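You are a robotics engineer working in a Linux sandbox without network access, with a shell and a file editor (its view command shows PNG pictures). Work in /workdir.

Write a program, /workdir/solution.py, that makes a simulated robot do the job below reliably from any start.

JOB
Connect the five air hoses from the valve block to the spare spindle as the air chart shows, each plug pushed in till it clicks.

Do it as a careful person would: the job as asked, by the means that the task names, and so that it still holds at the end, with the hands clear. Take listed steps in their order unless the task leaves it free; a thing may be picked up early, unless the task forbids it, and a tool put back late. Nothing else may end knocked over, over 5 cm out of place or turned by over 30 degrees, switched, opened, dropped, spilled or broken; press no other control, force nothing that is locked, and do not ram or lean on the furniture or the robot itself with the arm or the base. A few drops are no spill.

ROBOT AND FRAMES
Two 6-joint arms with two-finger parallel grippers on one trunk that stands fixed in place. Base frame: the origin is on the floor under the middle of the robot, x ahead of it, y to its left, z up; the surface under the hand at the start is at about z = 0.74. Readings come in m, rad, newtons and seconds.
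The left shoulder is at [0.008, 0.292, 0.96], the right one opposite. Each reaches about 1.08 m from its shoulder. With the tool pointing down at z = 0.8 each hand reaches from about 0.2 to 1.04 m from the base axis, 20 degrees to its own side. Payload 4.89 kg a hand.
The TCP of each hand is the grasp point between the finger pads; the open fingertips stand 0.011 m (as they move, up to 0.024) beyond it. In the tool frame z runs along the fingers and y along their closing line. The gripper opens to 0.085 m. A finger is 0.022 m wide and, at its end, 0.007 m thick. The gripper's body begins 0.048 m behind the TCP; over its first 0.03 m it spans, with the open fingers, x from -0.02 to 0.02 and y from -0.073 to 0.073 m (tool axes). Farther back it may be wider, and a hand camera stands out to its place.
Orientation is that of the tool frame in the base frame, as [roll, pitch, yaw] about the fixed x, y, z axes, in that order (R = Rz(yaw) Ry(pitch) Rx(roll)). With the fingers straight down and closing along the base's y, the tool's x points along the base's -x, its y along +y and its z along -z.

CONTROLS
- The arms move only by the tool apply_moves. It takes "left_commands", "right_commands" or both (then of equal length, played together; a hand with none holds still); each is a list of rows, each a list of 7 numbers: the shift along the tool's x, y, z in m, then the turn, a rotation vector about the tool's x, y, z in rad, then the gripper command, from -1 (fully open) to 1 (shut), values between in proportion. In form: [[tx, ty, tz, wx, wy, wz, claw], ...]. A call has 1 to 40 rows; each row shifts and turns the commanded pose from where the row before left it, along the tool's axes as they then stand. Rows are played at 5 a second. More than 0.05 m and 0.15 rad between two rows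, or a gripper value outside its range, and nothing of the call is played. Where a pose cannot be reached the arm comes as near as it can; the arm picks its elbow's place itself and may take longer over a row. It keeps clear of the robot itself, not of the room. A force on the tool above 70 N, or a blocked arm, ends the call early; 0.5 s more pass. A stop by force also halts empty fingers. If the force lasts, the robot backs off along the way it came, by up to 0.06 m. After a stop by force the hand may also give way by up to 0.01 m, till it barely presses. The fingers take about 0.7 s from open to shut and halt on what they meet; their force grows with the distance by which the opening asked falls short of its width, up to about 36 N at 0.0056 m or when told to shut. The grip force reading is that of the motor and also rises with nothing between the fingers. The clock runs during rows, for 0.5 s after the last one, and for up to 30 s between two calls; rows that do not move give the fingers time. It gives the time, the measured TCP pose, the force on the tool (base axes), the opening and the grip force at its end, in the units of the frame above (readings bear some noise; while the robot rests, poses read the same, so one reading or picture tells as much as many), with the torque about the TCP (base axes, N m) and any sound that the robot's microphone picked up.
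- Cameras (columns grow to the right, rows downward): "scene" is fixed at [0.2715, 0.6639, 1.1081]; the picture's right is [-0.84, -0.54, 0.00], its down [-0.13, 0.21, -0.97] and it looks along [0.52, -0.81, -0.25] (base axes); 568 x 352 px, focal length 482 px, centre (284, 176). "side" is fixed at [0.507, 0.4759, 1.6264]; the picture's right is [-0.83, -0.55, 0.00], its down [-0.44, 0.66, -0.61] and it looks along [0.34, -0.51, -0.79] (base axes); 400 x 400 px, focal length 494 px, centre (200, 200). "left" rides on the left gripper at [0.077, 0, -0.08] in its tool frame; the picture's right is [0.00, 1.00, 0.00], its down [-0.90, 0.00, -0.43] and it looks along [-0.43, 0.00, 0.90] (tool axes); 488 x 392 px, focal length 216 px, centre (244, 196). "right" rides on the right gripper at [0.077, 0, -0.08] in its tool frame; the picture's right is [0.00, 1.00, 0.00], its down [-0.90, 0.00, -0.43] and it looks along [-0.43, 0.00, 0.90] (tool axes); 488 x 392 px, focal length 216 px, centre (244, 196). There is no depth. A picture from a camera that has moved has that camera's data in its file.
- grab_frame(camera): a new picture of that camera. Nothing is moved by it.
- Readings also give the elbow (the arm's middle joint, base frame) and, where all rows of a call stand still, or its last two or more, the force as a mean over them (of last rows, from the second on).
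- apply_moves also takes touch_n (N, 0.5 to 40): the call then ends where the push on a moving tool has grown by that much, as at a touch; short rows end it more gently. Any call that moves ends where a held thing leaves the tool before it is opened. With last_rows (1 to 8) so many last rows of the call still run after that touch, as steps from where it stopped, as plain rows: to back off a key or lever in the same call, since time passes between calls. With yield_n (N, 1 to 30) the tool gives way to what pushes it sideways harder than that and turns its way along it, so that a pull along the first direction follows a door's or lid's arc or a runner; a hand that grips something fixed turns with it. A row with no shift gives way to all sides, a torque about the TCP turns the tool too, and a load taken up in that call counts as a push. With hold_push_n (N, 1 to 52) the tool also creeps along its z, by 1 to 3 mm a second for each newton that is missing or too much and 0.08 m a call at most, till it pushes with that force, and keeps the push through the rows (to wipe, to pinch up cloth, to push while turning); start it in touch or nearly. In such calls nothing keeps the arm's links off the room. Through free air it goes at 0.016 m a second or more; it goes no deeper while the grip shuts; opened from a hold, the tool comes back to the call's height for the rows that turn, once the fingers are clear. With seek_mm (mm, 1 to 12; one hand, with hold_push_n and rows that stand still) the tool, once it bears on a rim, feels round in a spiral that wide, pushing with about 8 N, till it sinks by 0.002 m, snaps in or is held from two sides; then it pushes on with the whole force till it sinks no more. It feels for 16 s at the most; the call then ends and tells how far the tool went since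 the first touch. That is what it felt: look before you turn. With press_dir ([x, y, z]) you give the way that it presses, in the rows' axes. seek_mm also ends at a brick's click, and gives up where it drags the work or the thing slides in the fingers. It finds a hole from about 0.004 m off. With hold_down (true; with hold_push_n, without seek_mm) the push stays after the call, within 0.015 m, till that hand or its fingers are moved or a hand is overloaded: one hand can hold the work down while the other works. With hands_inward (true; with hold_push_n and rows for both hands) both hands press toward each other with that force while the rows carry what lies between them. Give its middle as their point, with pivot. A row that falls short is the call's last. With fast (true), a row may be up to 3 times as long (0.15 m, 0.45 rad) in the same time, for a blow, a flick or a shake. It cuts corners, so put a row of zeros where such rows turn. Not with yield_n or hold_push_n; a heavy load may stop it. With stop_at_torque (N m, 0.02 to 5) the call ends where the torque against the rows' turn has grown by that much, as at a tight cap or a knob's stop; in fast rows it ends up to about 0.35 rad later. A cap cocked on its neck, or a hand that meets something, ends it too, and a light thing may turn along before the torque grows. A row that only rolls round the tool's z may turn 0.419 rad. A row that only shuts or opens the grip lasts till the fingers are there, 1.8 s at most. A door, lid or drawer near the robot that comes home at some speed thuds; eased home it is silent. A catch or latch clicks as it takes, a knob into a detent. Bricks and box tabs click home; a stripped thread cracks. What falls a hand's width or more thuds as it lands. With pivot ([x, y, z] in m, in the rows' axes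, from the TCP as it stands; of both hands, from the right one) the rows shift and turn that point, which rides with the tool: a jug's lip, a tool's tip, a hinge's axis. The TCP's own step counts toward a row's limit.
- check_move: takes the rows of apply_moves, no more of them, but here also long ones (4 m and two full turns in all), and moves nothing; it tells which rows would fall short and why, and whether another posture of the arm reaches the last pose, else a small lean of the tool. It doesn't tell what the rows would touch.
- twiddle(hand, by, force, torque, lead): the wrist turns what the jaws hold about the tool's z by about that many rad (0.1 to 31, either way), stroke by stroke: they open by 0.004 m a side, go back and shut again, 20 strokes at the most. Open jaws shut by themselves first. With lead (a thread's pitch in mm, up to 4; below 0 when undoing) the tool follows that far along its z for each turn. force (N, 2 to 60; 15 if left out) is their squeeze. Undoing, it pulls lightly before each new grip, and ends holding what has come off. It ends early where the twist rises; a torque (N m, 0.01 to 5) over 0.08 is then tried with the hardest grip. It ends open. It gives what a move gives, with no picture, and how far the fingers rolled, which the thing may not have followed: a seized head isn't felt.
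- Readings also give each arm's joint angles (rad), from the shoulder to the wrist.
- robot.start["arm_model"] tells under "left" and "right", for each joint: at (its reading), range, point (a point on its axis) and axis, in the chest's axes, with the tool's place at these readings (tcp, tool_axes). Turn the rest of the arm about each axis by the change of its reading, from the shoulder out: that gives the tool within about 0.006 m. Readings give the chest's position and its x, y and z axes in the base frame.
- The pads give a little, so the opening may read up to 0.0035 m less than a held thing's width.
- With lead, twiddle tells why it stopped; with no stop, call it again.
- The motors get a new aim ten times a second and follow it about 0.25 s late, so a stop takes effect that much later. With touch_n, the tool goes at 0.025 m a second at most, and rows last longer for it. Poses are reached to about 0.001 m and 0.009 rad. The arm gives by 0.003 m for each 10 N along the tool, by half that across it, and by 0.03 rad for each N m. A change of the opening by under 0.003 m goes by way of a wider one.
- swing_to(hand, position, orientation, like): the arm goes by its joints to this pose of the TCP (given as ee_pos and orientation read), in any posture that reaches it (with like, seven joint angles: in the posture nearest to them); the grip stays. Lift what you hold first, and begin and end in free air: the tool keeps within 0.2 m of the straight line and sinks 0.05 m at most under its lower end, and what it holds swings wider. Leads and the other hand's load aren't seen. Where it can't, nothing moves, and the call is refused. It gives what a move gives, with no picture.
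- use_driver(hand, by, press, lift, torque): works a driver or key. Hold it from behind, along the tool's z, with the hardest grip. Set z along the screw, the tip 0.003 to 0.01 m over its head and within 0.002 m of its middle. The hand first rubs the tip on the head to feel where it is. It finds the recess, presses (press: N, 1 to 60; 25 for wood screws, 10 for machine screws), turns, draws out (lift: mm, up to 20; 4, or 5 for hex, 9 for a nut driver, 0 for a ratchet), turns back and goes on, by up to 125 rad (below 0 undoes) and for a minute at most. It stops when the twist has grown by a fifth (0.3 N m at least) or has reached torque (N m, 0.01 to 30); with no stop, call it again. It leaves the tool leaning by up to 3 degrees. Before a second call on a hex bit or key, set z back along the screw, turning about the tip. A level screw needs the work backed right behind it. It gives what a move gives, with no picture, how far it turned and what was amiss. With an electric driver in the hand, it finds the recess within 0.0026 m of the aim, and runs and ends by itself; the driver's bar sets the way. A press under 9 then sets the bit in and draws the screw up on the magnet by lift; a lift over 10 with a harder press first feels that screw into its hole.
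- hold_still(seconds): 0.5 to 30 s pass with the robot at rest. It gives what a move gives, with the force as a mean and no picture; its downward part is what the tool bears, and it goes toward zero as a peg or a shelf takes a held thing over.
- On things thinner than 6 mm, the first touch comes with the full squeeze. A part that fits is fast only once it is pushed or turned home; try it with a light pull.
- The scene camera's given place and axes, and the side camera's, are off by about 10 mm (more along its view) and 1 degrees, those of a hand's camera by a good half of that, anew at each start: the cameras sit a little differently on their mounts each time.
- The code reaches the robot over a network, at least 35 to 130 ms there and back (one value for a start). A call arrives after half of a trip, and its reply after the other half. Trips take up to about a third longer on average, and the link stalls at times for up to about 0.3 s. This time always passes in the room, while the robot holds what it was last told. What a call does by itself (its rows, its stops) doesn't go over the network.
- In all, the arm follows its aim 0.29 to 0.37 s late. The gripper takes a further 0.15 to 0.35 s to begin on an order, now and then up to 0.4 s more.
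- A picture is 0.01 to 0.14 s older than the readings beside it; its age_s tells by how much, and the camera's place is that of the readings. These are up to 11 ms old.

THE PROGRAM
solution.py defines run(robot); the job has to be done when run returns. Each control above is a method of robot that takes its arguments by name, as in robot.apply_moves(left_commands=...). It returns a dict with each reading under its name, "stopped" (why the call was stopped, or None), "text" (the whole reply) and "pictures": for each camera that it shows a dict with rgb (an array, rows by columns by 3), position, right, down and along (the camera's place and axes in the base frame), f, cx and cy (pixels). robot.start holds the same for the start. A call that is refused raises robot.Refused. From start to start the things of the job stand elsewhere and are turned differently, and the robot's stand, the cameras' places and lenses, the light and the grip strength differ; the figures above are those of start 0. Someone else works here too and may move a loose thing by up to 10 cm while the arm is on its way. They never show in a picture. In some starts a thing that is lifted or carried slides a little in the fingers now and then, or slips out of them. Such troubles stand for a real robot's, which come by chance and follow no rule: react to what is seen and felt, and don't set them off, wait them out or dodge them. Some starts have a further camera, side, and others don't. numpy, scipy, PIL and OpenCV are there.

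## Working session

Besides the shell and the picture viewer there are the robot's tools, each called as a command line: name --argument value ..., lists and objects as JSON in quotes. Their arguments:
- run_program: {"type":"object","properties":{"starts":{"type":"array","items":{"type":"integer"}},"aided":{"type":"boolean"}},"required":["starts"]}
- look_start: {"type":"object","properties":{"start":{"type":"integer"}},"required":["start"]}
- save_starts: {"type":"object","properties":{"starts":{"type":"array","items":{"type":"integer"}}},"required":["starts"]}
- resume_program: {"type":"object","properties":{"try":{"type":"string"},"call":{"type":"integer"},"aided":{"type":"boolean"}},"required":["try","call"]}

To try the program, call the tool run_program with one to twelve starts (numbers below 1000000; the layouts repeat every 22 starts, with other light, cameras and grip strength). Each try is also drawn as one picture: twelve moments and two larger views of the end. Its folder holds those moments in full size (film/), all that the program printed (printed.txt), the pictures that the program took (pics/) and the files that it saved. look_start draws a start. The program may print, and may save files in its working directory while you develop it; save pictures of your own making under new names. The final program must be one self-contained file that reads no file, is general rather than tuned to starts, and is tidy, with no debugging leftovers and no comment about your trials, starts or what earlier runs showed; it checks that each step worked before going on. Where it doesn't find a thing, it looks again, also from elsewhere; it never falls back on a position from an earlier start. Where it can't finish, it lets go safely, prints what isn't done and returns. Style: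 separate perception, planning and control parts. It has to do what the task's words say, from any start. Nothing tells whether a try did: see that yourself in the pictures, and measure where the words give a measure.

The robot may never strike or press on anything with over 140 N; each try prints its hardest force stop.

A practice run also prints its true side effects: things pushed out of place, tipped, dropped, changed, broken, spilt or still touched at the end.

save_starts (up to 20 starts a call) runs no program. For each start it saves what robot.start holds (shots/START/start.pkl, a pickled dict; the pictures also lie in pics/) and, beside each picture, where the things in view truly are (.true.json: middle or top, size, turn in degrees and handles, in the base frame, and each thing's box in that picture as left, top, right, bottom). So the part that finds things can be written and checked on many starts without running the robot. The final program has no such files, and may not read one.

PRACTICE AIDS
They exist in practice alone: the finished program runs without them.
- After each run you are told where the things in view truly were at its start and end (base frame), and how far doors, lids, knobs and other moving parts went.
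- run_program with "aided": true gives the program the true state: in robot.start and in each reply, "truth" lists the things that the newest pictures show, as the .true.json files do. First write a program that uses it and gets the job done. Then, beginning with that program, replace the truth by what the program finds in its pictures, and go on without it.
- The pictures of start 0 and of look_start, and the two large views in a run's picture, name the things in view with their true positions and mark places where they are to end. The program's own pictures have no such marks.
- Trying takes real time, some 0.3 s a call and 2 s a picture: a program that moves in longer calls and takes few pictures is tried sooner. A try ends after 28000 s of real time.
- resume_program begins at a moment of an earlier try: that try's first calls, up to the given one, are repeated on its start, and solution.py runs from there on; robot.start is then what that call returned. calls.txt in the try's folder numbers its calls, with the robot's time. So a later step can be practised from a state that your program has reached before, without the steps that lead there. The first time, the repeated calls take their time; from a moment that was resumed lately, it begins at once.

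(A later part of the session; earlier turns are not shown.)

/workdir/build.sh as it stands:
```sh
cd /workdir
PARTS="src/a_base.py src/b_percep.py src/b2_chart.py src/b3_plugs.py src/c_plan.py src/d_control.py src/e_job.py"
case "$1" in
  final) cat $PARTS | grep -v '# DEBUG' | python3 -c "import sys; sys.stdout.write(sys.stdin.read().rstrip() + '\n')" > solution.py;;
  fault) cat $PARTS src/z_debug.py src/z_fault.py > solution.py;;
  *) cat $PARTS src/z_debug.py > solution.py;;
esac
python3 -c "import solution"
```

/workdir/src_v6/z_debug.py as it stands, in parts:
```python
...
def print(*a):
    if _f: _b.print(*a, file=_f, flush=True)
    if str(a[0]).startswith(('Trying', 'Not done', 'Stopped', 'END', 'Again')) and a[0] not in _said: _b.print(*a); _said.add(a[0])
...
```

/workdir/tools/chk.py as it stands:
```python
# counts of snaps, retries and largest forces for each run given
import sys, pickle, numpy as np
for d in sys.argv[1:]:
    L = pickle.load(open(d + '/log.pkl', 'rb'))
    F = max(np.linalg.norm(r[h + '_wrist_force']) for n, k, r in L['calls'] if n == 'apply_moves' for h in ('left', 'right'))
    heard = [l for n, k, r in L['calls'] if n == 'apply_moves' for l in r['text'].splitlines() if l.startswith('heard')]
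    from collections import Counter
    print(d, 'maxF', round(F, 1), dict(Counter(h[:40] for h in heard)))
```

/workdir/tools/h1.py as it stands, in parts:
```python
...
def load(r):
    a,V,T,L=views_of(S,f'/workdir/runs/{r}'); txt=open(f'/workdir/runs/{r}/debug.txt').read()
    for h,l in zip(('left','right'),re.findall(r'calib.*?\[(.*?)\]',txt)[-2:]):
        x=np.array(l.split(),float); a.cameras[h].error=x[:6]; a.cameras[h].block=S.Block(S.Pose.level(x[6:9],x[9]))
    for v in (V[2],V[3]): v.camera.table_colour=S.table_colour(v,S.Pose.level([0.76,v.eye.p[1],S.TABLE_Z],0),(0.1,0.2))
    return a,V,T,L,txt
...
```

```bash
cd /workdir; awk '/PLUG valve orange 3/{f=1} /PLUG valve green 0/{f=0} f' runs/020_start58/debug.txt | cut -c1-220; awk '/PLUG spindle green 2/{f=1} /PLUG spindle orange 0/{f=0} f' runs/020_start58/debug.txt | cut -c1-220
```

```text
PLUG valve orange 3
     #64 t=110.7 l n=8 [0.7575, 0.1961, 1.0009] w 0.0852 F [0.0, -0.2, 0.6]  
     #65 grab_frame {'camera': 'left'}
  cand [(0.8, [0.783, 0.12], 1.15), (0.43, [0.712, -0.106], 1.85), (0.44, [0.73, -0.148], -1.24), (0.77, [0.783, 0.12], 1.15)]
     #66 t=115.0 l n=10 [0.7816, 0.116, 0.8739] w 0.0852 F [0.5, 0.1, 0.0]  
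     #67 grab_frame {'camera': 'left'}
  close 0.87 [0.002 0.001 0.   ] -0.03
  grasp l [0.782 0.12 ] [ 0.  0. -1.] h 1.12 r 0.008 o 28 cost 0.06 fit 0
     #68 t=117.2 l n=5 [0.7812, 0.1196, 0.8197] w 0.0275 F [0.2, 0.2, 0.2]  
     #69 t=120.3 l n=12 [0.7821, 0.1199, 0.7695] w 0.0275 F [-0.5, -0.1, 1.6] {'touch_n': 4} ["stopped in row 12 (left hand): the force on the tool changed by as much as was asked; the commanded pose now lies on the row'
  short 0.0046
     #70 t=121.1 l n=1 [0.7807, 0.1197, 0.7698] w 0.0275 F [1.0, 0.5, 0.8]  
     #71 t=122.6 l n=1 [0.7818, 0.1193, 0.7702] w 0.0158 F [0.0, 0.8, 0.7]  
     #72 t=124.2 l n=5 [0.7811, 0.1201, 0.86] w 0.0158 F [0.6, 0.4, -0.6]  
     #73 t=127.9 l n=15 [0.8309, -0.0168, 0.8038] w 0.0158 F [0.5, -0.2, -0.6]  
     #74 grab_frame {'camera': 'left'}
  HELD [-0.0037  0.      0.0215] -0.5 0.0
     #75 t=129.1 l n=2 [0.8383, -0.0167, 0.8029] w 0.0158 F [0.7, 1.2, -0.7]  
     #76 t=130.8 l n=9 [0.8493, -0.0166, 0.8034] w 0.0158 F [0.1, -0.1, 1.5] {'touch_n': 6} ["stopped in row 6 (left hand): the force on the tool changed by as much as was asked; the commanded pose now lies on the row's 
  depth 0.0059 False [0.0059 0.0001 0.0003]
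  depth 0.0059 False [0.0059 0.0001 0.0003]
     #77 t=137.6 l n=5 [0.8592, -0.0161, 0.805] w 0.0158 F [-3.1, -0.7, -0.1] {'seek_mm': 7, 'hold_push_n': 25} ['the left tool went since the first touch: [0.0063, 0.0004, 0.0016]', 'stopped in row 5 (left hand): it san
  depth 0.0124 False [ 0.0124  0.0002 -0.0024]
     #78 t=139.1 l n=18 [0.8606, -0.0164, 0.8049] w 0.0158 F [-19.1, 3.6, 3.6] {'pivot': [-0.027164233478149814, 0.0, 0.021542278609058014], 'hold_push_n': 25} ['left hand out of reach, approached as far as the arm can: 
  depth 0.0127 False [ 0.0127  0.     -0.0038]
     #79 t=139.9 l n=1 [0.8603, -0.0164, 0.8045] w 0.0158 F [-3.9, 0.5, 0.7]  
Trying again: the orange plug did not click in.
     #80 t=141.6 l n=1 [0.8603, -0.0164, 0.8044] w 0.0254 F [0.2, 0.0, 0.3]  
     #81 t=143.9 l n=8 [0.8278, -0.0061, 0.9011] w 0.0254 F [-0.2, -0.7, 0.6]  
     #82 grab_frame {'camera': 'right'}
  edge {'r': [], 'o': [], 'y': [], 'g': [(0.57, 0.064)], 'b': [(0.64, 0.122)]}
PLUG spindle green 2
     #255 t=437.1 r n=4 [0.7641, -0.3686, 0.9907] w 0.0854 F [-0.4, 0.0, 0.2]  
     #256 grab_frame {'camera': 'right'}
  cand [(0.69, [0.794, -0.309], -0.37), (0.36, [0.592, -0.103], -1.78)]
     #257 t=439.9 r n=5 [0.8226, -0.32, 0.8762] w 0.0854 F [0.0, -0.1, -0.3]  
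     #258 grab_frame {'camera': 'right'}
  close 0.81 [0. 0. 0.] 0.03
  grasp r [ 0.791 -0.308] [ 0.  0. -1.] h -0.33 r 0.008 o 28 cost 0.08 fit 0
     #259 t=442.2 r n=6 [0.7912, -0.3071, 0.8187] w 0.0281 F [-0.7, 0.4, -0.4]  
     #260 t=445.1 r n=12 [0.7908, -0.3085, 0.7739] w 0.0281 F [-0.3, 0.3, 0.8] {'touch_n': 4} ["stopped in row 12 (right hand): the force on the tool changed by as much as was asked; the commanded pose now lies on the ro
  short 0.0095
     #261 t=445.9 r n=1 [0.7912, -0.3078, 0.7742] w 0.0283 F [0.6, -0.4, 1.8]  
     #262 t=447.4 r n=1 [0.7912, -0.308, 0.7748] w 0.0151 F [1.0, 0.4, 3.3]  
     #263 t=449.0 r n=5 [0.7914, -0.3086, 0.8646] w 0.0151 F [-0.2, -0.3, -0.4]  
     #264 t=451.5 r n=9 [0.8312, -0.2545, 0.807] w 0.0151 F [-0.4, 0.5, -0.7]  
     #265 grab_frame {'camera': 'right'}
  HELD [-0.0034 -0.      0.0262] 0.9 0.0
     #266 t=452.6 r n=2 [0.8385, -0.2546, 0.8086] w 0.0151 F [-0.3, -0.8, -0.5]  
     #267 t=454.2 r n=9 [0.8474, -0.2545, 0.8086] w 0.0151 F [-0.1, -0.3, -0.6] {'touch_n': 6} ["stopped in row 5 (right hand): the force on the tool changed by as much as was asked; the commanded pose now lies on the ro
  depth 0.0033 False [0.0033 0.0005 0.0001]
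  depth 0.0033 False [0.0033 0.0005 0.0001]
     #268 t=463.0 r n=5 [0.8684, -0.2548, 0.8138] w 0.0 F [0.3, -0.4, -0.3] {'seek_mm': 7, 'hold_push_n': 25} ['the right tool went since the first touch: [0.0179, -0.0001, 0.0039]', 'stopped in row 5 (right hand): it sa
  depth 0.0198 False [ 0.0198 -0.0003  0.0006]
  depth 0.0198 False [ 0.0198 -0.0003  0.0006]
Trying again: the green plug did not click in.
     #269 t=464.3 r n=1 [0.8684, -0.2548, 0.8137] w 0.0099 F [0.1, 0.4, -0.3]  
     #270 t=466.5 r n=8 [0.8339, -0.2542, 0.8993] w 0.0099 F [0.2, -0.2, 0.2]  
PLUG spindle green 3
     #271 t=468.4 r n=3 [0.8623, -0.2586, 0.9454] w 0.0853 F [0.0, 0.0, 0.4]  
     #272 grab_frame {'camera': 'right'}
  gaps {'green': np.float64(4.0)}
     #273 t=469.8 r n=3 [0.8627, -0.3186, 0.944] w 0.0853 F [1.1, -0.1, -0.2]  
     #274 grab_frame {'camera': 'right'}
  gaps {'green': np.float64(3.9)}
     #275 t=471.8 r n=3 [0.8262, -0.2556, 0.9001] w 0.0277 F [-0.7, 1.0, 1.0]  
     #276 t=477.0 r n=23 [0.8549, -0.2551, 0.7984] w 0.0277 F [-0.3, 0.3, -0.2] {'touch_n': 4} 
     #277 t=478.3 r n=1 [0.8549, -0.2551, 0.7982] w 0.0156 F [0.0, 0.2, -0.3]  
     #278 t=479.4 r n=4 [0.855, -0.2551, 0.7983] w 0.0156 F [1.2, -0.1, -0.2] {'touch_n': 6} ["stopped in row 3 (right hand): the force on the tool changed by as much as was asked; the commanded pose now lies on the row'
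  depth 0.0113 False [ 0.0113  0.     -0.0009]
     #279 t=481.4 r n=9 [0.8594, -0.2551, 0.7988] w 0.0156 F [-3.8, -0.6, 2.4] {'touch_n': 24} ['heard: snap', "stopped in row 7 (right hand): the force on the tool changed by as much as was asked; the commanded pose now
  depth 0.0155 True [ 0.0155 -0.0002 -0.0008]
  depth 0.0155 True [ 0.0155 -0.0002 -0.0008]
  depth 0.0155 True [ 0.0155 -0.0002 -0.0008]
     #280 t=483.0 r n=1 [0.8593, -0.255, 0.7988] w 0.0253 F [0.6, -0.5, 0.5]  
     #281 t=485.5 r n=9 [0.82, -0.2552, 0.8993] w 0.0253 F [-0.2, -0.5, -0.5]  
     #282 t=487.5 r n=7 [0.6054, -0.4258, 1.0524] w 0.0849 F [-0.2, -0.1, -0.5]  
     #283 grab_frame {'camera': 'right'}
  edge {'r': [], 'o': [], 'y': [], 'g': [], 'b': []}
```

```bash
cd /workdir; sh build.sh; cp -r src src_v7; grep -c INJECT solution.py
```

```text
0
```

run_program --starts '[110,116,120,121,123,124,125,126,127,131,1001,2002]'

```text
start 110: the program ran to its end; ended at 434 s after 233 calls; force stops 0; side effects: none; picture: runs/021_start110/film.png
truly, at the start (base frame, m): green air hose middle [0.698, -0.087, 0.744]; green hose plug middle [0.765, 0.237, 0.748], turned 166.0 degrees; green hose plug middle [0.693, -0.417, 0.748], turned 8.0 degrees; blue air hose middle [0.66, -0.234, 0.744]; blue hose plug middle [0.68, 0.087, 0.748], turned -2.0 degrees; blue hose plug middle [0.637, -0.555, 0.748], turned 179.0 degrees; orange air hose middle [0.807, -0.29, 0.744]; orange hose plug middle [0.783, 0.04, 0.748], turned 174.0 degrees; orange hose plug middle [0.865, -0.617, 0.748], turned 10.0 degrees; red air hose middle [0.712, -0.098, 0.745]; red hose plug middle [0.705, 0.22, 0.748], turned 173.0 degrees; red hose plug middle [0.755, -0.415, 0.748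], turned 5.0 degrees; yellow air hose middle [0.85, -0.065, 0.744]; yellow hose plug middle [0.89, 0.266, 0.748], turned -6.0 degrees; yellow hose plug middle [0.801, -0.394, 0.748], turned 179.0 degrees
truly, at the end (base frame, m): green air hose middle [0.705, -0.191, 0.761]; green hose plug middle [0.864, -0.069, 0.782], turned -90.0 degrees; green hose plug middle [0.864, -0.355, 0.782], turned -90.0 degrees; blue air hose middle [0.727, -0.105, 0.768]; blue hose plug middle [0.864, 0.093, 0.782], turned 91.0 degrees; blue hose plug middle [0.864, -0.301, 0.782], turned 90.0 degrees; orange air hose middle [0.704, -0.279, 0.757]; orange hose plug middle [0.864, -0.123, 0.782], turned -92.0 degrees; orange hose plug middle [0.864, -0.409, 0.782], turned -93.0 degrees; red air hose middle [0.709, -0.107, 0.761]; red hose plug middle [0.864, 0.039, 0.782], turned 89.0 degrees; red hose plug middle [0.864, -0.247, 0.782], turned 97.0 degrees; yellow air hose middle [0.733, -0.234, 0.76]; yellow hose plug middle [0.864, -0.015, 0.782], turned -89.0 degrees; yellow hose plug middle [0.864, -0.462, 0.782], turned -91.0 degrees
END t 434.3 calls 233 cpu 42

start 116: the program ran to its end; ended at 410 s after 216 calls; force stops 0; side effects: none; picture: runs/021_start116/film.png
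truly, at the start (base frame, m): green air hose middle [0.637, -0.005, 0.744]; green hose plug middle [0.653, 0.328, 0.748], turned -2.0 degrees; green hose plug middle [0.619, -0.338, 0.748], turned 176.0 degrees; blue air hose middle [0.672, -0.043, 0.744]; blue hose plug middle [0.686, 0.278, 0.748], turned 0.0 degrees; blue hose plug middle [0.654, -0.364, 0.748], turned 176.0 degrees; orange air hose middle [0.709, 0.022, 0.744]; orange hose plug middle [0.701, 0.355, 0.748], turned -176.0 degrees; orange hose plug middle [0.717, -0.311, 0.748], turned 2.0 degrees; red air hose middle [0.763, -0.028, 0.746]; red hose plug middle [0.79, 0.292, 0.748], turned 175.0 degrees; red hose plug middle [0.784, -0.346, 0.748], turned 11.0 degrees; yellow air hose middle [0.771, 0.076, 0.744]; yellow hose plug middle [0.751, 0.402, 0.748], turned -11.0 degrees; yellow hose plug middle [0.792, -0.25, 0.748], turned 170.0 degrees
truly, at the end (base frame, m): green air hose middle [0.702, -0.024, 0.761]; green hose plug middle [0.864, 0.131, 0.782], turned -88.0 degrees; green hose plug middle [0.864, -0.155, 0.782], turned -91.0 degrees; blue air hose middle [0.726, 0.097, 0.764]; blue hose plug middle [0.864, 0.293, 0.782], turned -2.0 degrees; blue hose plug middle [0.864, -0.101, 0.782], turned -93.0 degrees; orange air hose middle [0.703, -0.07, 0.759]; orange hose plug middle [0.864, 0.077, 0.782], turned 82.0 degrees; orange hose plug middle [0.864, -0.209, 0.782], turned -78.0 degrees; red air hose middle [0.727, 0.051, 0.759]; red hose plug middle [0.864, 0.239, 0.782], turned 87.0 degrees; red hose plug middle [0.864, -0.047, 0.782], turned 91.0 degrees; yellow air hose middle [0.735, -0.024, 0.759]; yellow hose plug middle [0.864, 0.185, 0.782], turned -89.0 degrees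; yellow hose plug middle [0.864, -0.263, 0.782], turned -95.0 degrees
END t 409.6 calls 216 cpu 38

start 120: the program ran to its end; ended at 441 s after 243 calls; force stops 0; side effects: none; picture: runs/021_start120/film.png
truly, at the start (base frame, m): green air hose middle [0.653, -0.046, 0.744]; green hose plug middle [0.654, 0.288, 0.748], turned 1.0 degrees; green hose plug middle [0.651, -0.379, 0.748], turned 179.0 degrees; blue air hose middle [0.689, -0.093, 0.744]; blue hose plug middle [0.689, 0.229, 0.748], turned 152.0 degrees; blue hose plug middle [0.69, -0.414, 0.748], turned 9.0 degrees; orange air hose middle [0.733, -0.105, 0.744]; orange hose plug middle [0.73, 0.229, 0.748], turned 1.0 degrees; orange hose plug middle [0.734, -0.438, 0.748], turned 180.0 degrees; red air hose middle [0.852, 0.041, 0.744]; red hose plug middle [0.868, 0.362, 0.748], turned 176.0 degrees; red hose plug middle [0.838, -0.28, 0.748], turned -2.0 degrees; yellow air hose middle [0.813, -0.105, 0.744]; yellow hose plug middle [0.837, 0.227, 0.748], turned -3.0 degrees; yellow hose plug middle [0.787, -0.438, 0.748], turned 175.0 degrees
truly, at the end (base frame, m): green air hose middle [0.702, -0.108, 0.762]; green hose plug middle [0.864, 0.031, 0.782], turned -88.0 degrees; green hose plug middle [0.864, -0.255, 0.782], turned -90.0 degrees; blue air hose middle [0.726, -0.004, 0.764]; blue hose plug middle [0.864, 0.193, 0.782], turned -85.0 degrees; blue hose plug middle [0.864, -0.201, 0.782], turned -91.0 degrees; orange air hose middle [0.706, -0.193, 0.76]; orange hose plug middle [0.864, -0.023, 0.782], turned -89.0 degrees; orange hose plug middle [0.864, -0.309, 0.782], turned -90.0 degrees; red air hose middle [0.713, -0.012, 0.756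]; red hose plug middle [0.864, 0.139, 0.782], turned 28.0 degrees; red hose plug middle [0.864, -0.147, 0.782], turned -88.0 degrees; yellow air hose middle [0.732, -0.134, 0.76]; yellow hose plug middle [0.864, 0.085, 0.782], turned -82.0 degrees; yellow hose plug middle [0.865, -0.363, 0.782], turned -91.0 degrees
Trying again: the blue plug has slid in the fingers.
END t 440.8 calls 243 cpu 41

start 121: the program ran to its end; ended at 407 s after 225 calls; force stops 0; side effects: none; picture: runs/021_start121/film.png
truly, at the start (base frame, m): green air hose middle [0.703, 0.083, 0.745]; green hose plug middle [0.747, 0.413, 0.748], turned 172.0 degrees; green hose plug middle [0.649, -0.246, 0.748], turned -8.0 degrees; blue air hose middle [0.648, 0.085, 0.744]; blue hose plug middle [0.623, 0.405, 0.748], turned -176.0 degrees; blue hose plug middle [0.716, -0.227, 0.748], turned 19.0 degrees; orange air hose middle [0.733, -0.006, 0.745]; orange hose plug middle [0.717, 0.327, 0.748], turned -8.0 degrees; orange hose plug middle [0.741, -0.339, 0.748], turned -179.0 degrees; red air hose middle [0.84, -0.116, 0.744]; red hose plug middle [0.831, 0.206, 0.748], turned -176.0 degrees; red hose plug middle [0.843, -0.437, 0.748], turned 1.0 degrees; yellow air hose middle [0.854, 0.05, 0.744]; yellow hose plug middle [0.847, 0.384, 0.748], turned 2.0 degrees; yellow hose plug middle [0.858, -0.283, 0.748], turned -180.0 degrees
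truly, at the end (base frame, m): green air hose middle [0.703, -0.054, 0.762]; green hose plug middle [0.864, 0.081, 0.782], turned 81.0 degrees; green hose plug middle [0.864, -0.205, 0.782], turned -86.0 degrees; blue air hose middle [0.727, 0.044, 0.762]; blue hose plug middle [0.864, 0.243, 0.782], turned -101.0 degrees; blue hose plug middle [0.864, -0.151, 0.782], turned -83.0 degrees; orange air hose middle [0.702, -0.122, 0.759]; orange hose plug middle [0.864, 0.027, 0.782], turned -88.0 degrees; orange hose plug middle [0.864, -0.259, 0.782], turned -88.0 degrees; red air hose middle [0.711, 0.039, 0.756]; red hose plug middle [0.864, 0.189, 0.782], turned 89.0 degrees; red hose plug middle [0.864, -0.097, 0.782], turned -88.0 degrees; yellow air hose middle [0.734, -0.087, 0.758]; yellow hose plug middle [0.864, 0.135, 0.782], turned -91.0 degrees; yellow hose plug middle [0.864, -0.313, 0.782], turned -89.0 degrees
Trying again: the orange plug did not click in.
Trying again: a pose was not reached.
END t 406.7 calls 225 cpu 39

start 123: the program ran to its end; ended at 386 s after 215 calls; force stops 0; side effects: none; picture: runs/021_start123/film.png
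truly, at the start (base frame, m): green air hose middle [0.696, 0.036, 0.745]; green hose plug middle [0.715, 0.368, 0.748], turned 173.0 degrees; green hose plug middle [0.649, -0.292, 0.748], turned -16.0 degrees; blue air hose middle [0.667, -0.086, 0.744]; blue hose plug middle [0.667, 0.232, 0.748], turned 171.0 degrees; blue hose plug middle [0.678, -0.405, 0.748], turned -6.0 degrees; orange air hose middle [0.729, -0.111, 0.744]; orange hose plug middle [0.739, 0.223, 0.748], turned -1.0 degrees; orange hose plug middle [0.717, -0.444, 0.748], turned 177.0 degrees; red air hose middle [0.805, -0.116, 0.745]; red hose plug middle [0.781, 0.201, 0.748], turned -3.0 degrees; red hose plug middle [0.862, -0.431, 0.748], turned -173.0 degrees; yellow air hose middle [0.836, 0.001, 0.744]; yellow hose plug middle [0.83, 0.334, 0.748], turned 1.0 degrees; yellow hose plug middle [0.795, -0.326, 0.748], turned 159.0 degrees
truly, at the end (base frame, m): green air hose middle [0.703, -0.103, 0.762]; green hose plug middle [0.864, 0.031, 0.782], turned -83.0 degrees; green hose plug middle [0.864, -0.255, 0.782], turned -88.0 degrees; blue air hose middle [0.726, -0.002, 0.764]; blue hose plug middle [0.864, 0.193, 0.782], turned 89.0 degrees; blue hose plug middle [0.864, -0.201, 0.782], turned -89.0 degrees; orange air hose middle [0.703, -0.18, 0.759]; orange hose plug middle [0.864, -0.023, 0.782], turned -89.0 degrees; orange hose plug middle [0.864, -0.309, 0.782], turned -89.0 degrees; red air hose middle [0.715, -0.025, 0.757]; red hose plug middle [0.864, 0.139, 0.782], turned 90.0 degrees; red hose plug middle [0.864, -0.147, 0.782], turned 92.0 degrees; yellow air hose middle [0.734, -0.136, 0.758]; yellow hose plug middle [0.864, 0.085, 0.782], turned -88.0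 degrees; yellow hose plug middle [0.864, -0.363, 0.782], turned -90.0 degrees
END t 385.5 calls 215 cpu 39

start 124: the program ran to its end; ended at 386 s after 215 calls; force stops 0; side effects: none; picture: runs/021_start124/film.png
truly, at the start (base frame, m): green air hose middle [0.651, -0.049, 0.744]; green hose plug middle [0.652, 0.284, 0.748], turned 1.0 degrees; green hose plug middle [0.649, -0.383, 0.748], turned 179.0 degrees; blue air hose middle [0.713, 0.002, 0.744]; blue hose plug middle [0.718, 0.323, 0.748], turned 15.0 degrees; blue hose plug middle [0.708, -0.32, 0.748], turned 107.0 degrees; orange air hose middle [0.842, 0.013, 0.744]; orange hose plug middle [0.814, 0.344, 0.748], turned -174.0 degrees; orange hose plug middle [0.854, -0.32, 0.748], turned 2.0 degrees; red air hose middle [0.773, -0.105, 0.744]; red hose plug middle [0.766, 0.217, 0.748], turned -179.0 degrees; red hose plug middle [0.783, -0.426, 0.748], turned 2.0 degrees; yellow air hose middle [0.79, -0.137, 0.746]; yellow hose plug middle [0.692, 0.18, 0.748], turned -148.0 degrees; yellow hose plug middle [0.852, -0.464, 0.748], turned 7.0 degrees
truly, at the end (base frame, m): green air hose middle [0.702, -0.107, 0.761]; green hose plug middle [0.864, 0.031, 0.782], turned -88.0 degrees; green hose plug middle [0.864, -0.255, 0.782], turned -93.0 degrees; blue air hose middle [0.726, -0.003, 0.763]; blue hose plug middle [0.864, 0.193, 0.782], turned -78.0 degrees; blue hose plug middle [0.864, -0.201, 0.781], turned -102.0 degrees; orange air hose middle [0.708, -0.186, 0.759]; orange hose plug middle [0.864, -0.023, 0.782], turned -88.0 degrees; orange hose plug middle [0.864, -0.309, 0.782], turned -90.0 degrees; red air hose middle [0.711,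 -0.012, 0.758]; red hose plug middle [0.864, 0.139, 0.782], turned 62.0 degrees; red hose plug middle [0.864, -0.147, 0.782], turned -90.0 degrees; yellow air hose middle [0.734, -0.138, 0.757]; yellow hose plug middle [0.864, 0.085, 0.782], turned 94.0 degrees; yellow hose plug middle [0.864, -0.363, 0.781], turned -104.0 degrees
END t 385.5 calls 215 cpu 38

start 125: the program ran to its end; ended at 417 s after 228 calls; force stops 0; side effects: none; picture: runs/021_start125/film.png
truly, at the start (base frame, m): green air hose middle [0.628, -0.111, 0.744]; green hose plug middle [0.617, 0.222, 0.748], turned 3.0 degrees; green hose plug middle [0.636, -0.445, 0.748], turned -179.0 degrees; blue air hose middle [0.68, -0.018, 0.744]; blue hose plug middle [0.688, 0.303, 0.748], turned 150.0 degrees; blue hose plug middle [0.672, -0.34, 0.748], turned 7.0 degrees; orange air hose middle [0.758, -0.172, 0.744]; orange hose plug middle [0.72, 0.159, 0.748], turned 8.0 degrees; orange hose plug middle [0.796, -0.504, 0.748], turned -175.0 degrees; red air hose middle [0.848, -0.008, 0.744]; red hose plug middle [0.901, 0.309, 0.748], turned -10.0 degrees; red hose plug middle [0.803, -0.327, 0.748], turned 171.0 degrees; yellow air hose middle [0.826, -0.05, 0.745]; yellow hose plug middle [0.816, 0.281, 0.748], turned -6.0 degrees; yellow hose plug middle [0.827, -0.381, 0.748], turned 170.0 degrees
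truly, at the end (base frame, m): green air hose middle [0.702, -0.116, 0.76]; green hose plug middle [0.864, 0.031, 0.781], turned -81.0 degrees; green hose plug middle [0.864, -0.255, 0.782], turned -91.0 degrees; blue air hose middle [0.726, -0.002, 0.765]; blue hose plug middle [0.864, 0.193, 0.782], turned -89.0 degrees; blue hose plug middle [0.864, -0.201, 0.782], turned -91.0 degrees; orange air hose middle [0.702, -0.172, 0.759]; orange hose plug middle [0.864, -0.023, 0.782], turned -87.0 degrees; orange hose plug middle [0.864, -0.309, 0.782], turned -90.0 degrees; red air hose middle [0.71, -0.005, 0.758]; red hose plug middle [0.864, 0.139, 0.782], turned 88.0 degrees; red hose plug middle [0.864, -0.147, 0.782], turned -91.0 degrees; yellow air hose middle [0.734, -0.137, 0.757]; yellow hose plug middle [0.864, 0.085, 0.782], turned -88.0 degrees; yellow hose plug middle [0.864, -0.363, 0.782], turned -91.0 degrees
END t 417.1 calls 228 cpu 41

start 126: the program ran to its end; ended at 382 s after 214 calls; force stops 0; side effects: none; picture: runs/021_start126/film.png
truly, at the start (base frame, m): green air hose middle [0.705, -0.168, 0.745]; green hose plug middle [0.634, 0.156, 0.748], turned 6.0 degrees; green hose plug middle [0.756, -0.494, 0.748], turned 178.0 degrees; blue air hose middle [0.685, -0.033, 0.744]; blue hose plug middle [0.666, 0.286, 0.748], turned 12.0 degrees; blue hose plug middle [0.676, -0.354, 0.748], turned -178.0 degrees; orange air hose middle [0.864, -0.149, 0.744]; orange hose plug middle [0.861, 0.185, 0.748], turned 1.0 degrees; orange hose plug middle [0.864, -0.482, 0.748], turned 179.0 degrees; red air hose middle [0.781, -0.072, 0.744]; red hose plug middle [0.78, 0.25, 0.748], turned 180.0 degrees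; red hose plug middle [0.785, -0.393, 0.748], turned 1.0 degrees; yellow air hose middle [0.842, -0.025, 0.744]; yellow hose plug middle [0.848, 0.308, 0.748], turned 0.0 degrees; yellow hose plug middle [0.834, -0.359, 0.748], turned 178.0 degrees
truly, at the end (base frame, m): green air hose middle [0.702, -0.12, 0.76]; green hose plug middle [0.864, 0.031, 0.782], turned 87.0 degrees; green hose plug middle [0.864, -0.255, 0.782], turned 101.0 degrees; blue air hose middle [0.726, 0.0, 0.766]; blue hose plug middle [0.864, 0.193, 0.782], turned 68.0 degrees; blue hose plug middle [0.864, -0.201, 0.781], turned -102.0 degrees; orange air hose middle [0.708, -0.198, 0.759]; orange hose plug middle [0.864, -0.023, 0.782], turned -86.0 degrees; orange hose plug middle [0.864, -0.309, 0.782], turned -87.0 degrees; red air hose middle [0.71, -0.009, 0.759]; red hose plug middle [0.864, 0.139, 0.782], turned 70.0 degrees; red hose plug middle [0.864, -0.147, 0.782], turned -93.0 degrees; yellow air hose middle [0.733, -0.134, 0.758]; yellow hose plug middle [0.864, 0.085, 0.782], turned -73.0 degrees; yellow hose plug middle [0.864, -0.363, 0.782], turned -90.0 degrees
END t 381.7 calls 214 cpu 38

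start 127: the program ran to its end; ended at 455 s after 240 calls; force stops 0; side effects: none; picture: runs/021_start127/film.png
truly, at the start (base frame, m): green air hose middle [0.634, -0.1, 0.744]; green hose plug middle [0.648, 0.233, 0.748], turned -2.0 degrees; green hose plug middle [0.618, -0.433, 0.748], turned 176.0 degrees; blue air hose middle [0.689, -0.116, 0.744]; blue hose plug middle [0.684, 0.206, 0.748], turned 153.0 degrees; blue hose plug middle [0.694, -0.437, 0.748], turned 9.0 degrees; orange air hose middle [0.758, 0.026, 0.744]; orange hose plug middle [0.791, 0.358, 0.748], turned -4.0 degrees; orange hose plug middle [0.723, -0.306, 0.748], turned 173.0 degrees; red air hose middle [0.764, -0.09, 0.746]; red hose plug middle [0.73, 0.226, 0.748], turned 19.0 degrees; red hose plug middle [0.755, -0.411, 0.748], turned 178.0 degrees; yellow air hose middle [0.85, -0.134, 0.744]; yellow hose plug middle [0.835, 0.199, 0.748], turned 3.0 degrees; yellow hose plug middle [0.864, -0.467, 0.748], turned -178.0 degrees
truly, at the end (base frame, m): green air hose middle [0.702, -0.125, 0.762]; green hose plug middle [0.864, 0.031, 0.782], turned -89.0 degrees; green hose plug middle [0.864, -0.255, 0.782], turned -91.0 degrees; blue air hose middle [0.726, -0.001, 0.768]; blue hose plug middle [0.864, 0.193, 0.782], turned -54.0 degrees; blue hose plug middle [0.864, -0.201, 0.782], turned -90.0 degrees; orange air hose middle [0.711, -0.138, 0.758]; orange hose plug middle [0.864, -0.023, 0.782], turned -90.0 degrees; orange hose plug middle [0.864, -0.309, 0.782], turned -91.0 degrees; red air hose middle [0.71, -0.016, 0.762]; red hose plug middle [0.864, 0.139, 0.782], turned -93.0 degrees; red hose plug middle [0.864,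 -0.147, 0.781], turned -74.0 degrees; yellow air hose middle [0.733, -0.139, 0.757]; yellow hose plug middle [0.864, 0.085, 0.782], turned -52.0 degrees; yellow hose plug middle [0.864, -0.363, 0.782], turned -93.0 degrees
END t 455.2 calls 240 cpu 40

start 131: the program ran to its end; ended at 495 s after 270 calls; force stops 0; side effects: none; picture: runs/021_start131/film.png
truly, at the start (base frame, m): green air hose middle [0.626, 0.046, 0.744]; green hose plug middle [0.631, 0.379, 0.748], turned 0.0 degrees; green hose plug middle [0.619, -0.288, 0.748], turned 178.0 degrees; blue air hose middle [0.775, 0.158, 0.745]; blue hose plug middle [0.809, 0.471, 0.748], turned 8.0 degrees; blue hose plug middle [0.659, -0.139, 0.748], turned 152.0 degrees; orange air hose middle [0.68, 0.014, 0.747]; orange hose plug middle [0.756, 0.324, 0.748], turned -26.0 degrees; orange hose plug middle [0.715, -0.31, 0.748], turned -168.0 degrees; red air hose middle [0.726, 0.068, 0.745]; red hose plug middle [0.686, 0.383, 0.748], turned 176.0 degrees; red hose plug middle [0.781, -0.246, 0.748], turned 3.0 degrees; yellow air hose middle [0.831, 0.027, 0.744]; yellow hose plug middle [0.848, 0.36, 0.748], turned -2.0 degrees; yellow hose plug middle [0.812, -0.306, 0.748], turned 176.0 degrees
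truly, at the end (base frame, m): green air hose middle [0.724, 0.026, 0.764]; green hose plug middle [0.864, 0.131, 0.782], turned -89.0 degrees; green hose plug middle [0.865, -0.155, 0.782], turned -90.0 degrees; blue air hose middle [0.731, 0.102, 0.759]; blue hose plug middle [0.864, 0.293, 0.782], turned -88.0 degrees; blue hose plug middle [0.864, -0.101, 0.782], turned -90.0 degrees; orange air hose middle [0.749, -0.06, 0.759]; orange hose plug middle [0.864, 0.077, 0.782], turned -88.0 degrees; orange hose plug middle [0.864, -0.21, 0.782], turned -91.0 degrees; red air hose middle [0.712, 0.105, 0.757]; red hose plug middle [0.864, 0.239, 0.782], turned 88.0 degrees; red hose plug middle [0.864, -0.047, 0.782], turned 99.0 degrees; yellow air hose middle [0.745, -0.041, 0.756]; yellow hose plug middle [0.864, 0.185, 0.782], turned -88.0 degrees; yellow hose plug middle [0.864, -0.263, 0.782], turned -92.0 degrees
END t 494.7 calls 270 cpu 47

start 1001: the program ran to its end; ended at 421 s after 231 calls; force stops 0; side effects: none; picture: runs/021_start1001/film.png
truly, at the start (base frame, m): green air hose middle [0.703, 0.083, 0.745]; green hose plug middle [0.747, 0.413, 0.748], turned 172.0 degrees; green hose plug middle [0.649, -0.246, 0.748], turned -8.0 degrees; blue air hose middle [0.648, 0.085, 0.744]; blue hose plug middle [0.623, 0.405, 0.748], turned -176.0 degrees; blue hose plug middle [0.716, -0.227, 0.748], turned 19.0 degrees; orange air hose middle [0.733, -0.006, 0.745]; orange hose plug middle [0.717, 0.327, 0.748], turned -8.0 degrees; orange hose plug middle [0.741, -0.339, 0.748], turned -179.0 degrees; red air hose middle [0.84, -0.116, 0.744]; red hose plug middle [0.831, 0.206, 0.748], turned -176.0 degrees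; red hose plug middle [0.843, -0.437, 0.748], turned 1.0 degrees; yellow air hose middle [0.854, 0.05, 0.744]; yellow hose plug middle [0.847, 0.384, 0.748], turned 2.0 degrees; yellow hose plug middle [0.858, -0.283, 0.748], turned -180.0 degrees
truly, at the end (base frame, m): green air hose middle [0.717, -0.024, 0.763]; green hose plug middle [0.864, 0.081, 0.782], turned 78.0 degrees; green hose plug middle [0.864, -0.205, 0.782], turned -17.0 degrees; blue air hose middle [0.728, 0.039, 0.762]; blue hose plug middle [0.864, 0.243, 0.781], turned 97.0 degrees; blue hose plug middle [0.865, -0.151, 0.782], turned 90.0 degrees; orange air hose middle [0.702, -0.126, 0.759]; orange hose plug middle [0.864, 0.027, 0.782], turned -89.0 degrees; orange hose plug middle [0.864, -0.259, 0.782], turned -89.0 degrees; red air hose middle [0.711, 0.039, 0.755]; red hose plug middle [0.864, 0.189, 0.782], turned 91.0 degrees; red hose plug middle [0.864, -0.097, 0.782], turned -102.0 degrees; yellow air hose middle [0.738, -0.088, 0.757]; yellow hose plug middle [0.864, 0.135, 0.782], turned -89.0 degrees; yellow hose plug middle [0.864, -0.313, 0.782], turned -94.0 degrees
END t 421.3 calls 231 cpu 38

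start 2002: the program ran to its end; ended at 422 s after 230 calls; force stops 0; side effects: none; picture: runs/021_start2002/film.png
truly, at the start (base frame, m): green air hose middle [0.698, -0.087, 0.744]; green hose plug middle [0.765, 0.237, 0.748], turned 166.0 degrees; green hose plug middle [0.693, -0.417, 0.748], turned 8.0 degrees; blue air hose middle [0.66, -0.234, 0.744]; blue hose plug middle [0.68, 0.087, 0.748], turned -2.0 degrees; blue hose plug middle [0.637, -0.555, 0.748], turned 179.0 degrees; orange air hose middle [0.807, -0.29, 0.744]; orange hose plug middle [0.783, 0.04, 0.748], turned 174.0 degrees; orange hose plug middle [0.865, -0.617, 0.748], turned 10.0 degrees; red air hose middle [0.712, -0.098, 0.745]; red hose plug middle [0.705, 0.22, 0.748], turned 173.0 degrees; red hose plug middle [0.755, -0.415, 0.748], turned 5.0 degrees; yellow air hose middle [0.85, -0.065, 0.744]; yellow hose plug middle [0.89, 0.266, 0.748], turned -6.0 degrees; yellow hose plug middle [0.801, -0.394, 0.748], turned 179.0 degrees
truly, at the end (base frame, m): green air hose middle [0.709, -0.18, 0.761]; green hose plug middle [0.864, -0.069, 0.782], turned -90.0 degrees; green hose plug middle [0.864, -0.355, 0.782], turned -91.0 degrees; blue air hose middle [0.724, -0.106, 0.768]; blue hose plug middle [0.864, 0.093, 0.782], turned -90.0 degrees; blue hose plug middle [0.864, -0.301, 0.782], turned -90.0 degrees; orange air hose middle [0.703, -0.275, 0.757]; orange hose plug middle [0.864, -0.123, 0.782], turned -92.0 degrees; orange hose plug middle [0.864, -0.409, 0.782], turned -91.0 degrees; red air hose middle [0.709, -0.109, 0.76]; red hose plug middle [0.864, 0.039, 0.782], turned -88.0 degrees; red hose plug middle [0.864,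 -0.247, 0.782], turned -92.0 degrees; yellow air hose middle [0.732, -0.238, 0.759]; yellow hose plug middle [0.864, -0.015, 0.782], turned -88.0 degrees; yellow hose plug middle [0.864, -0.463, 0.782], turned -92.0 degrees
END t 422.0 calls 230 cpu 41
```

```bash
cd /workdir; python3 tools/chk.py runs/021_*; n=$(grep -n 'did not click' runs/021_start121/debug.txt | head -1 | cut -d: -f1); sed -n "$((n-22)),$((n+32))p" runs/021_start121/debug.txt | cut -c1-250
```

```text
runs/021_start1001 maxF 24.4 {'heard: snap': 10}
runs/021_start110 maxF 4.9 {'heard: snap': 10}
runs/021_start116 maxF 6.2 {'heard: snap': 10}
runs/021_start120 maxF 7.3 {'heard: snap': 10}
runs/021_start121 maxF 18.4 {'heard: snap': 10}
runs/021_start123 maxF 4.9 {'heard: snap': 10}
runs/021_start124 maxF 6.5 {'heard: snap': 10}
runs/021_start125 maxF 5.6 {'heard: snap': 10}
runs/021_start126 maxF 5.1 {'heard: snap': 10}
runs/021_start127 maxF 5.3 {'heard: snap': 10}
runs/021_start131 maxF 23.3 {'heard: snap': 10}
runs/021_start2002 maxF 6.3 {'heard: snap': 10}
     #26 t=40.9 l n=13 [0.7159, 0.3201, 0.8716] w 0.0855 F [0.5, 0.2, 0.1]  
     #27 grab_frame {'camera': 'left'}
  close 0.88 [0. 0. 0.] 0.0
  grasp l [0.718 0.322] [ 0.  0. -1.] h 1.68 r 0.008 o 28 cost 0.07 fit 0
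     #28 t=43.6 l n=5 [0.7159, 0.3225, 0.82] w 0.0279 F [0.2, -0.4, 0.5]  
     #29 t=46.6 l n=12 [0.719, 0.3218, 0.7697] w 0.0279 F [-0.1, 0.0, 3.1] {'touch_n': 4} ["stopped in row 12 (left hand): the force on the tool changed by as much as was asked; the commanded pose now lies on the row's line, as far along as t"]
  short 0.0054
     #30 t=47.6 l n=1 [0.7167, 0.3215, 0.7706] w 0.0279 F [0.3, 0.5, 0.2]  
     #31 t=49.1 l n=1 [0.7168, 0.3215, 0.7707] w 0.0157 F [0.3, 0.6, 0.7]  
     #32 t=50.8 l n=5 [0.7154, 0.3234, 0.8606] w 0.0157 F [0.9, -0.3, -0.9]  
     #33 t=55.3 l n=19 [0.8325, 0.0262, 0.8056] w 0.0157 F [0.1, -0.3, 0.0]  
     #34 grab_frame {'camera': 'left'}
  HELD [-0.004  -0.      0.0225] -0.3 0.0
     #35 t=56.5 l n=2 [0.8381, 0.0274, 0.805] w 0.0157 F [-0.1, -0.3, -0.7]  
     #36 t=58.2 l n=9 [0.8472, 0.0271, 0.805] w 0.0157 F [0.7, -0.1, 1.2] {'touch_n': 6} ["stopped in row 5 (left hand): the force on the tool changed by as much as was asked; the commanded pose now lies on the row's line, as far along as th"]
  depth 0.004 False [ 0.004  -0.      0.0004]
  depth 0.004 False [ 0.004  -0.      0.0004]
     #37 t=62.3 l n=5 [0.8587, 0.0272, 0.8069] w 0.0157 F [-3.4, 0.1, 0.9] {'seek_mm': 7, 'hold_push_n': 25} ['the left tool went since the first touch: [0.0089, 0.0, 0.0017]', 'stopped in row 5 (left hand): it sank and bears again, or is held from t
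  depth 0.0134 False [ 0.0134  0.0002 -0.0006]
     #38 t=63.6 l n=18 [0.8601, 0.0267, 0.8068] w 0.0157 F [-17.9, 3.3, 2.4] {'pivot': [-0.027464610231897498, 0.0, 0.022541698612104068], 'hold_push_n': 25} ['left hand out of reach, approached as far as the arm can: row 3 (row 3: joint 3 at its end
  depth 0.0139 False [ 0.0139 -0.0002 -0.0017]
     #39 t=64.8 l n=1 [0.86, 0.0269, 0.8066] w 0.0157 F [-8.4, 1.0, 1.5]  
Trying again: the orange plug did not click in.
     #40 t=66.9 l n=1 [0.86, 0.0268, 0.8065] w 0.0258 F [-0.7, -0.8, -0.3]  
     #41 t=68.0 l n=8 [0.8621, 0.0279, 0.8197] w 0.0258 F [-0.2, -0.2, 0.3]  ['left hand out of reach, approached as far as the arm can: row 2 (row 2: joint 3 at its end (1 is at the shoulder); short by 0.01 m and 0.0 rad)']
Trying again: a pose was not reached.
PLUG valve orange 1
     #42 t=69.9 l n=6 [0.8277, 0.1343, 0.9626] w 0.085 F [-1.0, 0.1, 0.0]  
     #43 grab_frame {'camera': 'left'}
  gaps {'orange': np.float64(3.0)}
     #44 t=72.2 l n=4 [0.8279, 0.0272, 0.8997] w 0.0275 F [-0.2, -0.1, 0.1]  
     #45 t=77.5 l n=23 [0.8534, 0.028, 0.7986] w 0.0275 F [-1.2, 0.6, 0.2] {'touch_n': 4} 
     #46 t=79.0 l n=1 [0.8539, 0.0275, 0.7983] w 0.0156 F [-0.7, -3.1, 0.0]  
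     #47 t=80.1 l n=4 [0.8542, 0.0271, 0.7982] w 0.0156 F [1.3, -0.4, -0.5] {'touch_n': 6} ["stopped in row 3 (left hand): the force on the tool changed by as much as was asked; the commanded pose now lies on the row's line, as far along as th"]
  depth 0.0105 False [ 0.0105 -0.0001 -0.0012]
     #48 t=81.9 l n=9 [0.8561, 0.0271, 0.7983] w 0.0156 F [-2.4, -1.3, 0.2] {'touch_n': 24} ['heard: snap', "stopped in row 6 (left hand): the force on the tool changed by as much as was asked; the commanded pose now lies on the row's line, as far al
  depth 0.0123 True [ 0.0123 -0.0001 -0.0014]
  depth 0.0123 True [ 0.0123 -0.0001 -0.0014]
  depth 0.0123 True [ 0.0123 -0.0001 -0.0014]
     #49 t=83.2 l n=1 [0.8563, 0.0285, 0.7983] w 0.0254 F [1.7, -0.2, -0.3]  
     #50 t=85.8 l n=9 [0.8163, 0.0277, 0.8991] w 0.0254 F [-0.7, 0.5, -0.1]  
     #51 grab_frame {'camera': 'right'}
  edge {'r': [], 'o': [], 'y': [], 'g': [(0.63, 0.062)], 'b': [(0.64, 0.114)]}
PLUG valve green 0
     #52 t=88.2 l n=7 [0.7632, 0.2439, 1.0064] w 0.0851 F [0.1, -0.2, -0.1]  
     #53 grab_frame {'camera': 'left'}
  cand [(0.77, [0.746, 0.412], 1.45), (0.36, [0.703, 0.081], 1.57), (0.38, [0.691, -0.044], 1.24), (0.42, [0.682, -0.049], 1.41)]
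     #54 t=92.9 l n=12 [0.746, 0.4112, 0.8737] w 0.0851 F [0.1, -0.3, -0.4]  
     #55 grab_frame {'camera': 'left'}
  close 0.82 [0.0005 0.0005 0.    ] 0.0
  grasp l [0.745 0.41 ] [ 0.  0. -1.] h 1.45 r 0.008 o 28 cost 0.0 fit 0
     #56 t=95.0 l n=5 [0.7474, 0.4099, 0.8199] w 0.0278 F [-0.6, -0.4, -0.7]  
     #57 t=98.3 l n=12 [0.7424, 0.4098, 0.7636] w 0.0278 F [-1.3, -0.5, 0.8] {'touch_n': 4} ["stopped in row 12 (left hand): the force on the tool changed by as much as was asked; the commanded pose now lies on the row's line, as far along as t"]
  short -0.0007
     #58 t=99.2 l n=1 [0.7452, 0.4095, 0.765] w 0.0278 F [0.6, 0.4, 0.5]  
```

```bash
cd /workdir; python3 - <<'EOF'
import pickle, numpy as np, glob
L = pickle.load(open('runs/021_start121/log.pkl','rb'))
print(np.round(L['start']['arm_model']['left']['range'],2), L['start']['chest position'])
for i in (33,35,36,37,38,39,41,45,48,50):
    n,k,r = L['calls'][i-1]
    print(i, r['left_ee_pos'], r['left_orientation'], r['left_joint angles'], [l[:200] for l in r['text'].splitlines() if 'reach' in l])
for d in sorted(glob.glob('runs/01[68]_*')+glob.glob('runs/02[01]_*')):
    try: L = pickle.load(open(d+'/log.pkl','rb'))
    except Exception: continue
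    o = [i for i,(n,k,r) in enumerate(L['calls'],1) if n=='apply_moves' and 'out of reach' in r['text']]
    m = {h: min(r[h+'_joint angles'][3] for n,k,r in L['calls'] if n=='apply_moves') for h in ('left','right')}
    print(d[5:], np.round(L['start']['chest position'],3), m, o)
EOF
```

```text
[[-2.97  2.97]
 [-1.66  1.95]
 [ 0.    0.  ]
 [ 0.03  2.86]
 [-1.15  4.76]
 [-2.97  2.97]
 [-3.05  3.05]] [-0.0001, -0.0, 0.96]
33 [0.8325, 0.0262, 0.8056] [-3.14, 0.003, -3.14] [0.316, 1.098, 0.0, 0.749, 1.85, 1.569, 0.318] []
35 [0.8381, 0.0274, 0.805] [3.136, -0.002, 3.135] [0.314, 1.119, 0.0, 0.705, 1.822, 1.576, 0.307] []
36 [0.8472, 0.0271, 0.805] [3.137, 0.002, 3.135] [0.311, 1.148, 0.0, 0.648, 1.796, 1.576, 0.304] []
37 [0.8587, 0.0272, 0.8069] [3.14, -0.089, 3.14] [0.298, 1.293, 0.0, 0.328, 1.536, 1.546, 0.297] []
38 [0.8601, 0.0267, 0.8068] [3.137, -0.124, -3.14] [0.297, 1.417, 0.0, 0.066, 1.363, 1.539, 0.297] ['left hand out of reach, approached as far as the arm can: row 3 (row 3: joint 3 at its end (1 is at the shoulder); short by 0.0 m and 0.0 rad)']
39 [0.86, 0.0269, 0.8066] [-3.14, -0.117, 3.142] [0.297, 1.365, 0.0, 0.178, 1.429, 1.536, 0.295] []
41 [0.8621, 0.0279, 0.8197] [-3.141, -0.117, -3.14] [0.295, 1.407, 0.0, 0.058, 1.353, 1.536, 0.295] ['left hand out of reach, approached as far as the arm can: row 2 (row 2: joint 3 at its end (1 is at the shoulder); short by 0.01 m and 0.0 rad)']
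45 [0.8534, 0.028, 0.7986] [3.14, 0.002, 3.14] [0.307, 1.173, 0.0, 0.614, 1.787, 1.573, 0.305] []
48 [0.8561, 0.0271, 0.7983] [-3.139, -0.01, 3.138] [0.305, 1.192, 0.0, 0.572, 1.756, 1.566, 0.302] []
50 [0.8163, 0.0277, 0.8991] [3.138, -0.003, 3.138] [0.321, 0.984, 0.0, 0.723, 1.703, 1.573, 0.318] []
016_start44 [ 0.   -0.    0.96] {'left': 0.403, 'right': 0.75} []
016_start50 [-0.   -0.    0.96] {'left': 0.569, 'right': 0.6} []
016_start52 [-0.   -0.    0.96] {'left': 0.552, 'right': 0.707} []
016_start54 [0.   0.   0.96] {'left': 0.536, 'right': 0.668} []
016_start55 [0.   0.   0.96] {'left': 0.454, 'right': 0.536} []
016_start57 [-0.   -0.    0.96] {'left': 0.557, 'right': 0.654} []
016_start58 [ 0.   -0.    0.96] {'left': 0.553, 'right': 0.675} []
016_start59 [0.   0.   0.96] {'left': 0.534, 'right': 0.637} []
016_start60 [0.   0.   0.96] {'left': 0.546, 'right': 0.634} []
016_start61 [0.   0.   0.96] {'left': 0.555, 'right': 0.688} []
016_start62 [0.   0.   0.96] {'left': 0.539, 'right': 0.668} []
016_start65 [-0.   -0.    0.96] {'left': 0.607, 'right': 0.48} []
018_start67 [ 0.   -0.    0.96] {'left': 0.585, 'right': 0.709} []
018_start68 [-0.    0.    0.96] {'left': 0.545, 'right': 0.698} []
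018_start69 [ 0.   -0.    0.96] {'left': 0.552, 'right': 0.66} []
018_start70 [ 0.   -0.    0.96] {'left': 0.531, 'right': 0.649} []
018_start71 [ 0.   -0.    0.96] {'left': 0.55, 'right': 0.733} []
018_start73 [0.   0.   0.96] {'left': 0.564, 'right': 0.688} []
018_start74 [-0.   -0.    0.96] {'left': 0.435, 'right': 0.667} []
018_start75 [ 0.   -0.    0.96] {'left': 0.478, 'right': 0.675} []
018_start78 [-0.    0.    0.96] {'left': 0.569, 'right': 0.71} []
018_start84 [0.   0.   0.96] {'left': 0.468, 'right': 0.665} []
018_start85 [0.   0.   0.96] {'left': 0.471, 'right': 0.74} []
018_start86 [0.   0.   0.96] {'left': 0.538, 'right': 0.7} []
020_start44 [ 0.   -0.    0.96] {'left': 0.494, 'right': 0.74} []
020_start50 [-0.   -0.    0.96] {'left': 0.574, 'right': 0.62} []
020_start52 [-0.   -0.    0.96] {'left': 0.55, 'right': 0.693} []
020_start54 [0.   0.   0.96] {'left': 0.433, 'right': 0.693} []
020_start55 [0.   0.   0.96] {'left': 0.648, 'right': 0.559} []
020_start57 [-0.   -0.    0.96] {'left': 0.541, 'right': 0.632} []
020_start58 [ 0.   -0.    0.96] {'left': 0.047, 'right': 0.681} [78]
020_start59 [0.   0.   0.96] {'left': 0.393, 'right': 0.651} []
021_start1001 [-0.    0.    0.96] {'left': 0.49, 'right': 0.588} []
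021_start110 [-0.    0.    0.96] {'left': 0.386, 'right': 0.747} []
021_start116 [ 0.   -0.    0.96] {'left': 0.571, 'right': 0.316} []
021_start120 [ 0.   -0.    0.96] {'left': 0.567, 'right': 0.731} []
021_start121 [-0.   -0.    0.96] {'left': 0.058, 'right': 0.518} [38, 41]
021_start123 [ 0.   -0.    0.96] {'left': 0.546, 'right': 0.712} []
021_start124 [ 0.   -0.    0.96] {'left': 0.527, 'right': 0.649} []
021_start125 [-0.    0.    0.96] {'left': 0.55, 'right': 0.663} []
021_start126 [-0.   -0.    0.96] {'left': 0.358, 'right': 0.658} []
021_start127 [ 0.   -0.    0.96] {'left': 0.552, 'right': 0.632} []
021_start131 [ 0.   -0.    0.96] {'left': 0.525, 'right': 0.387} []
021_start2002 [-0.    0.    0.96] {'left': 0.356, 'right': 0.75} []
```

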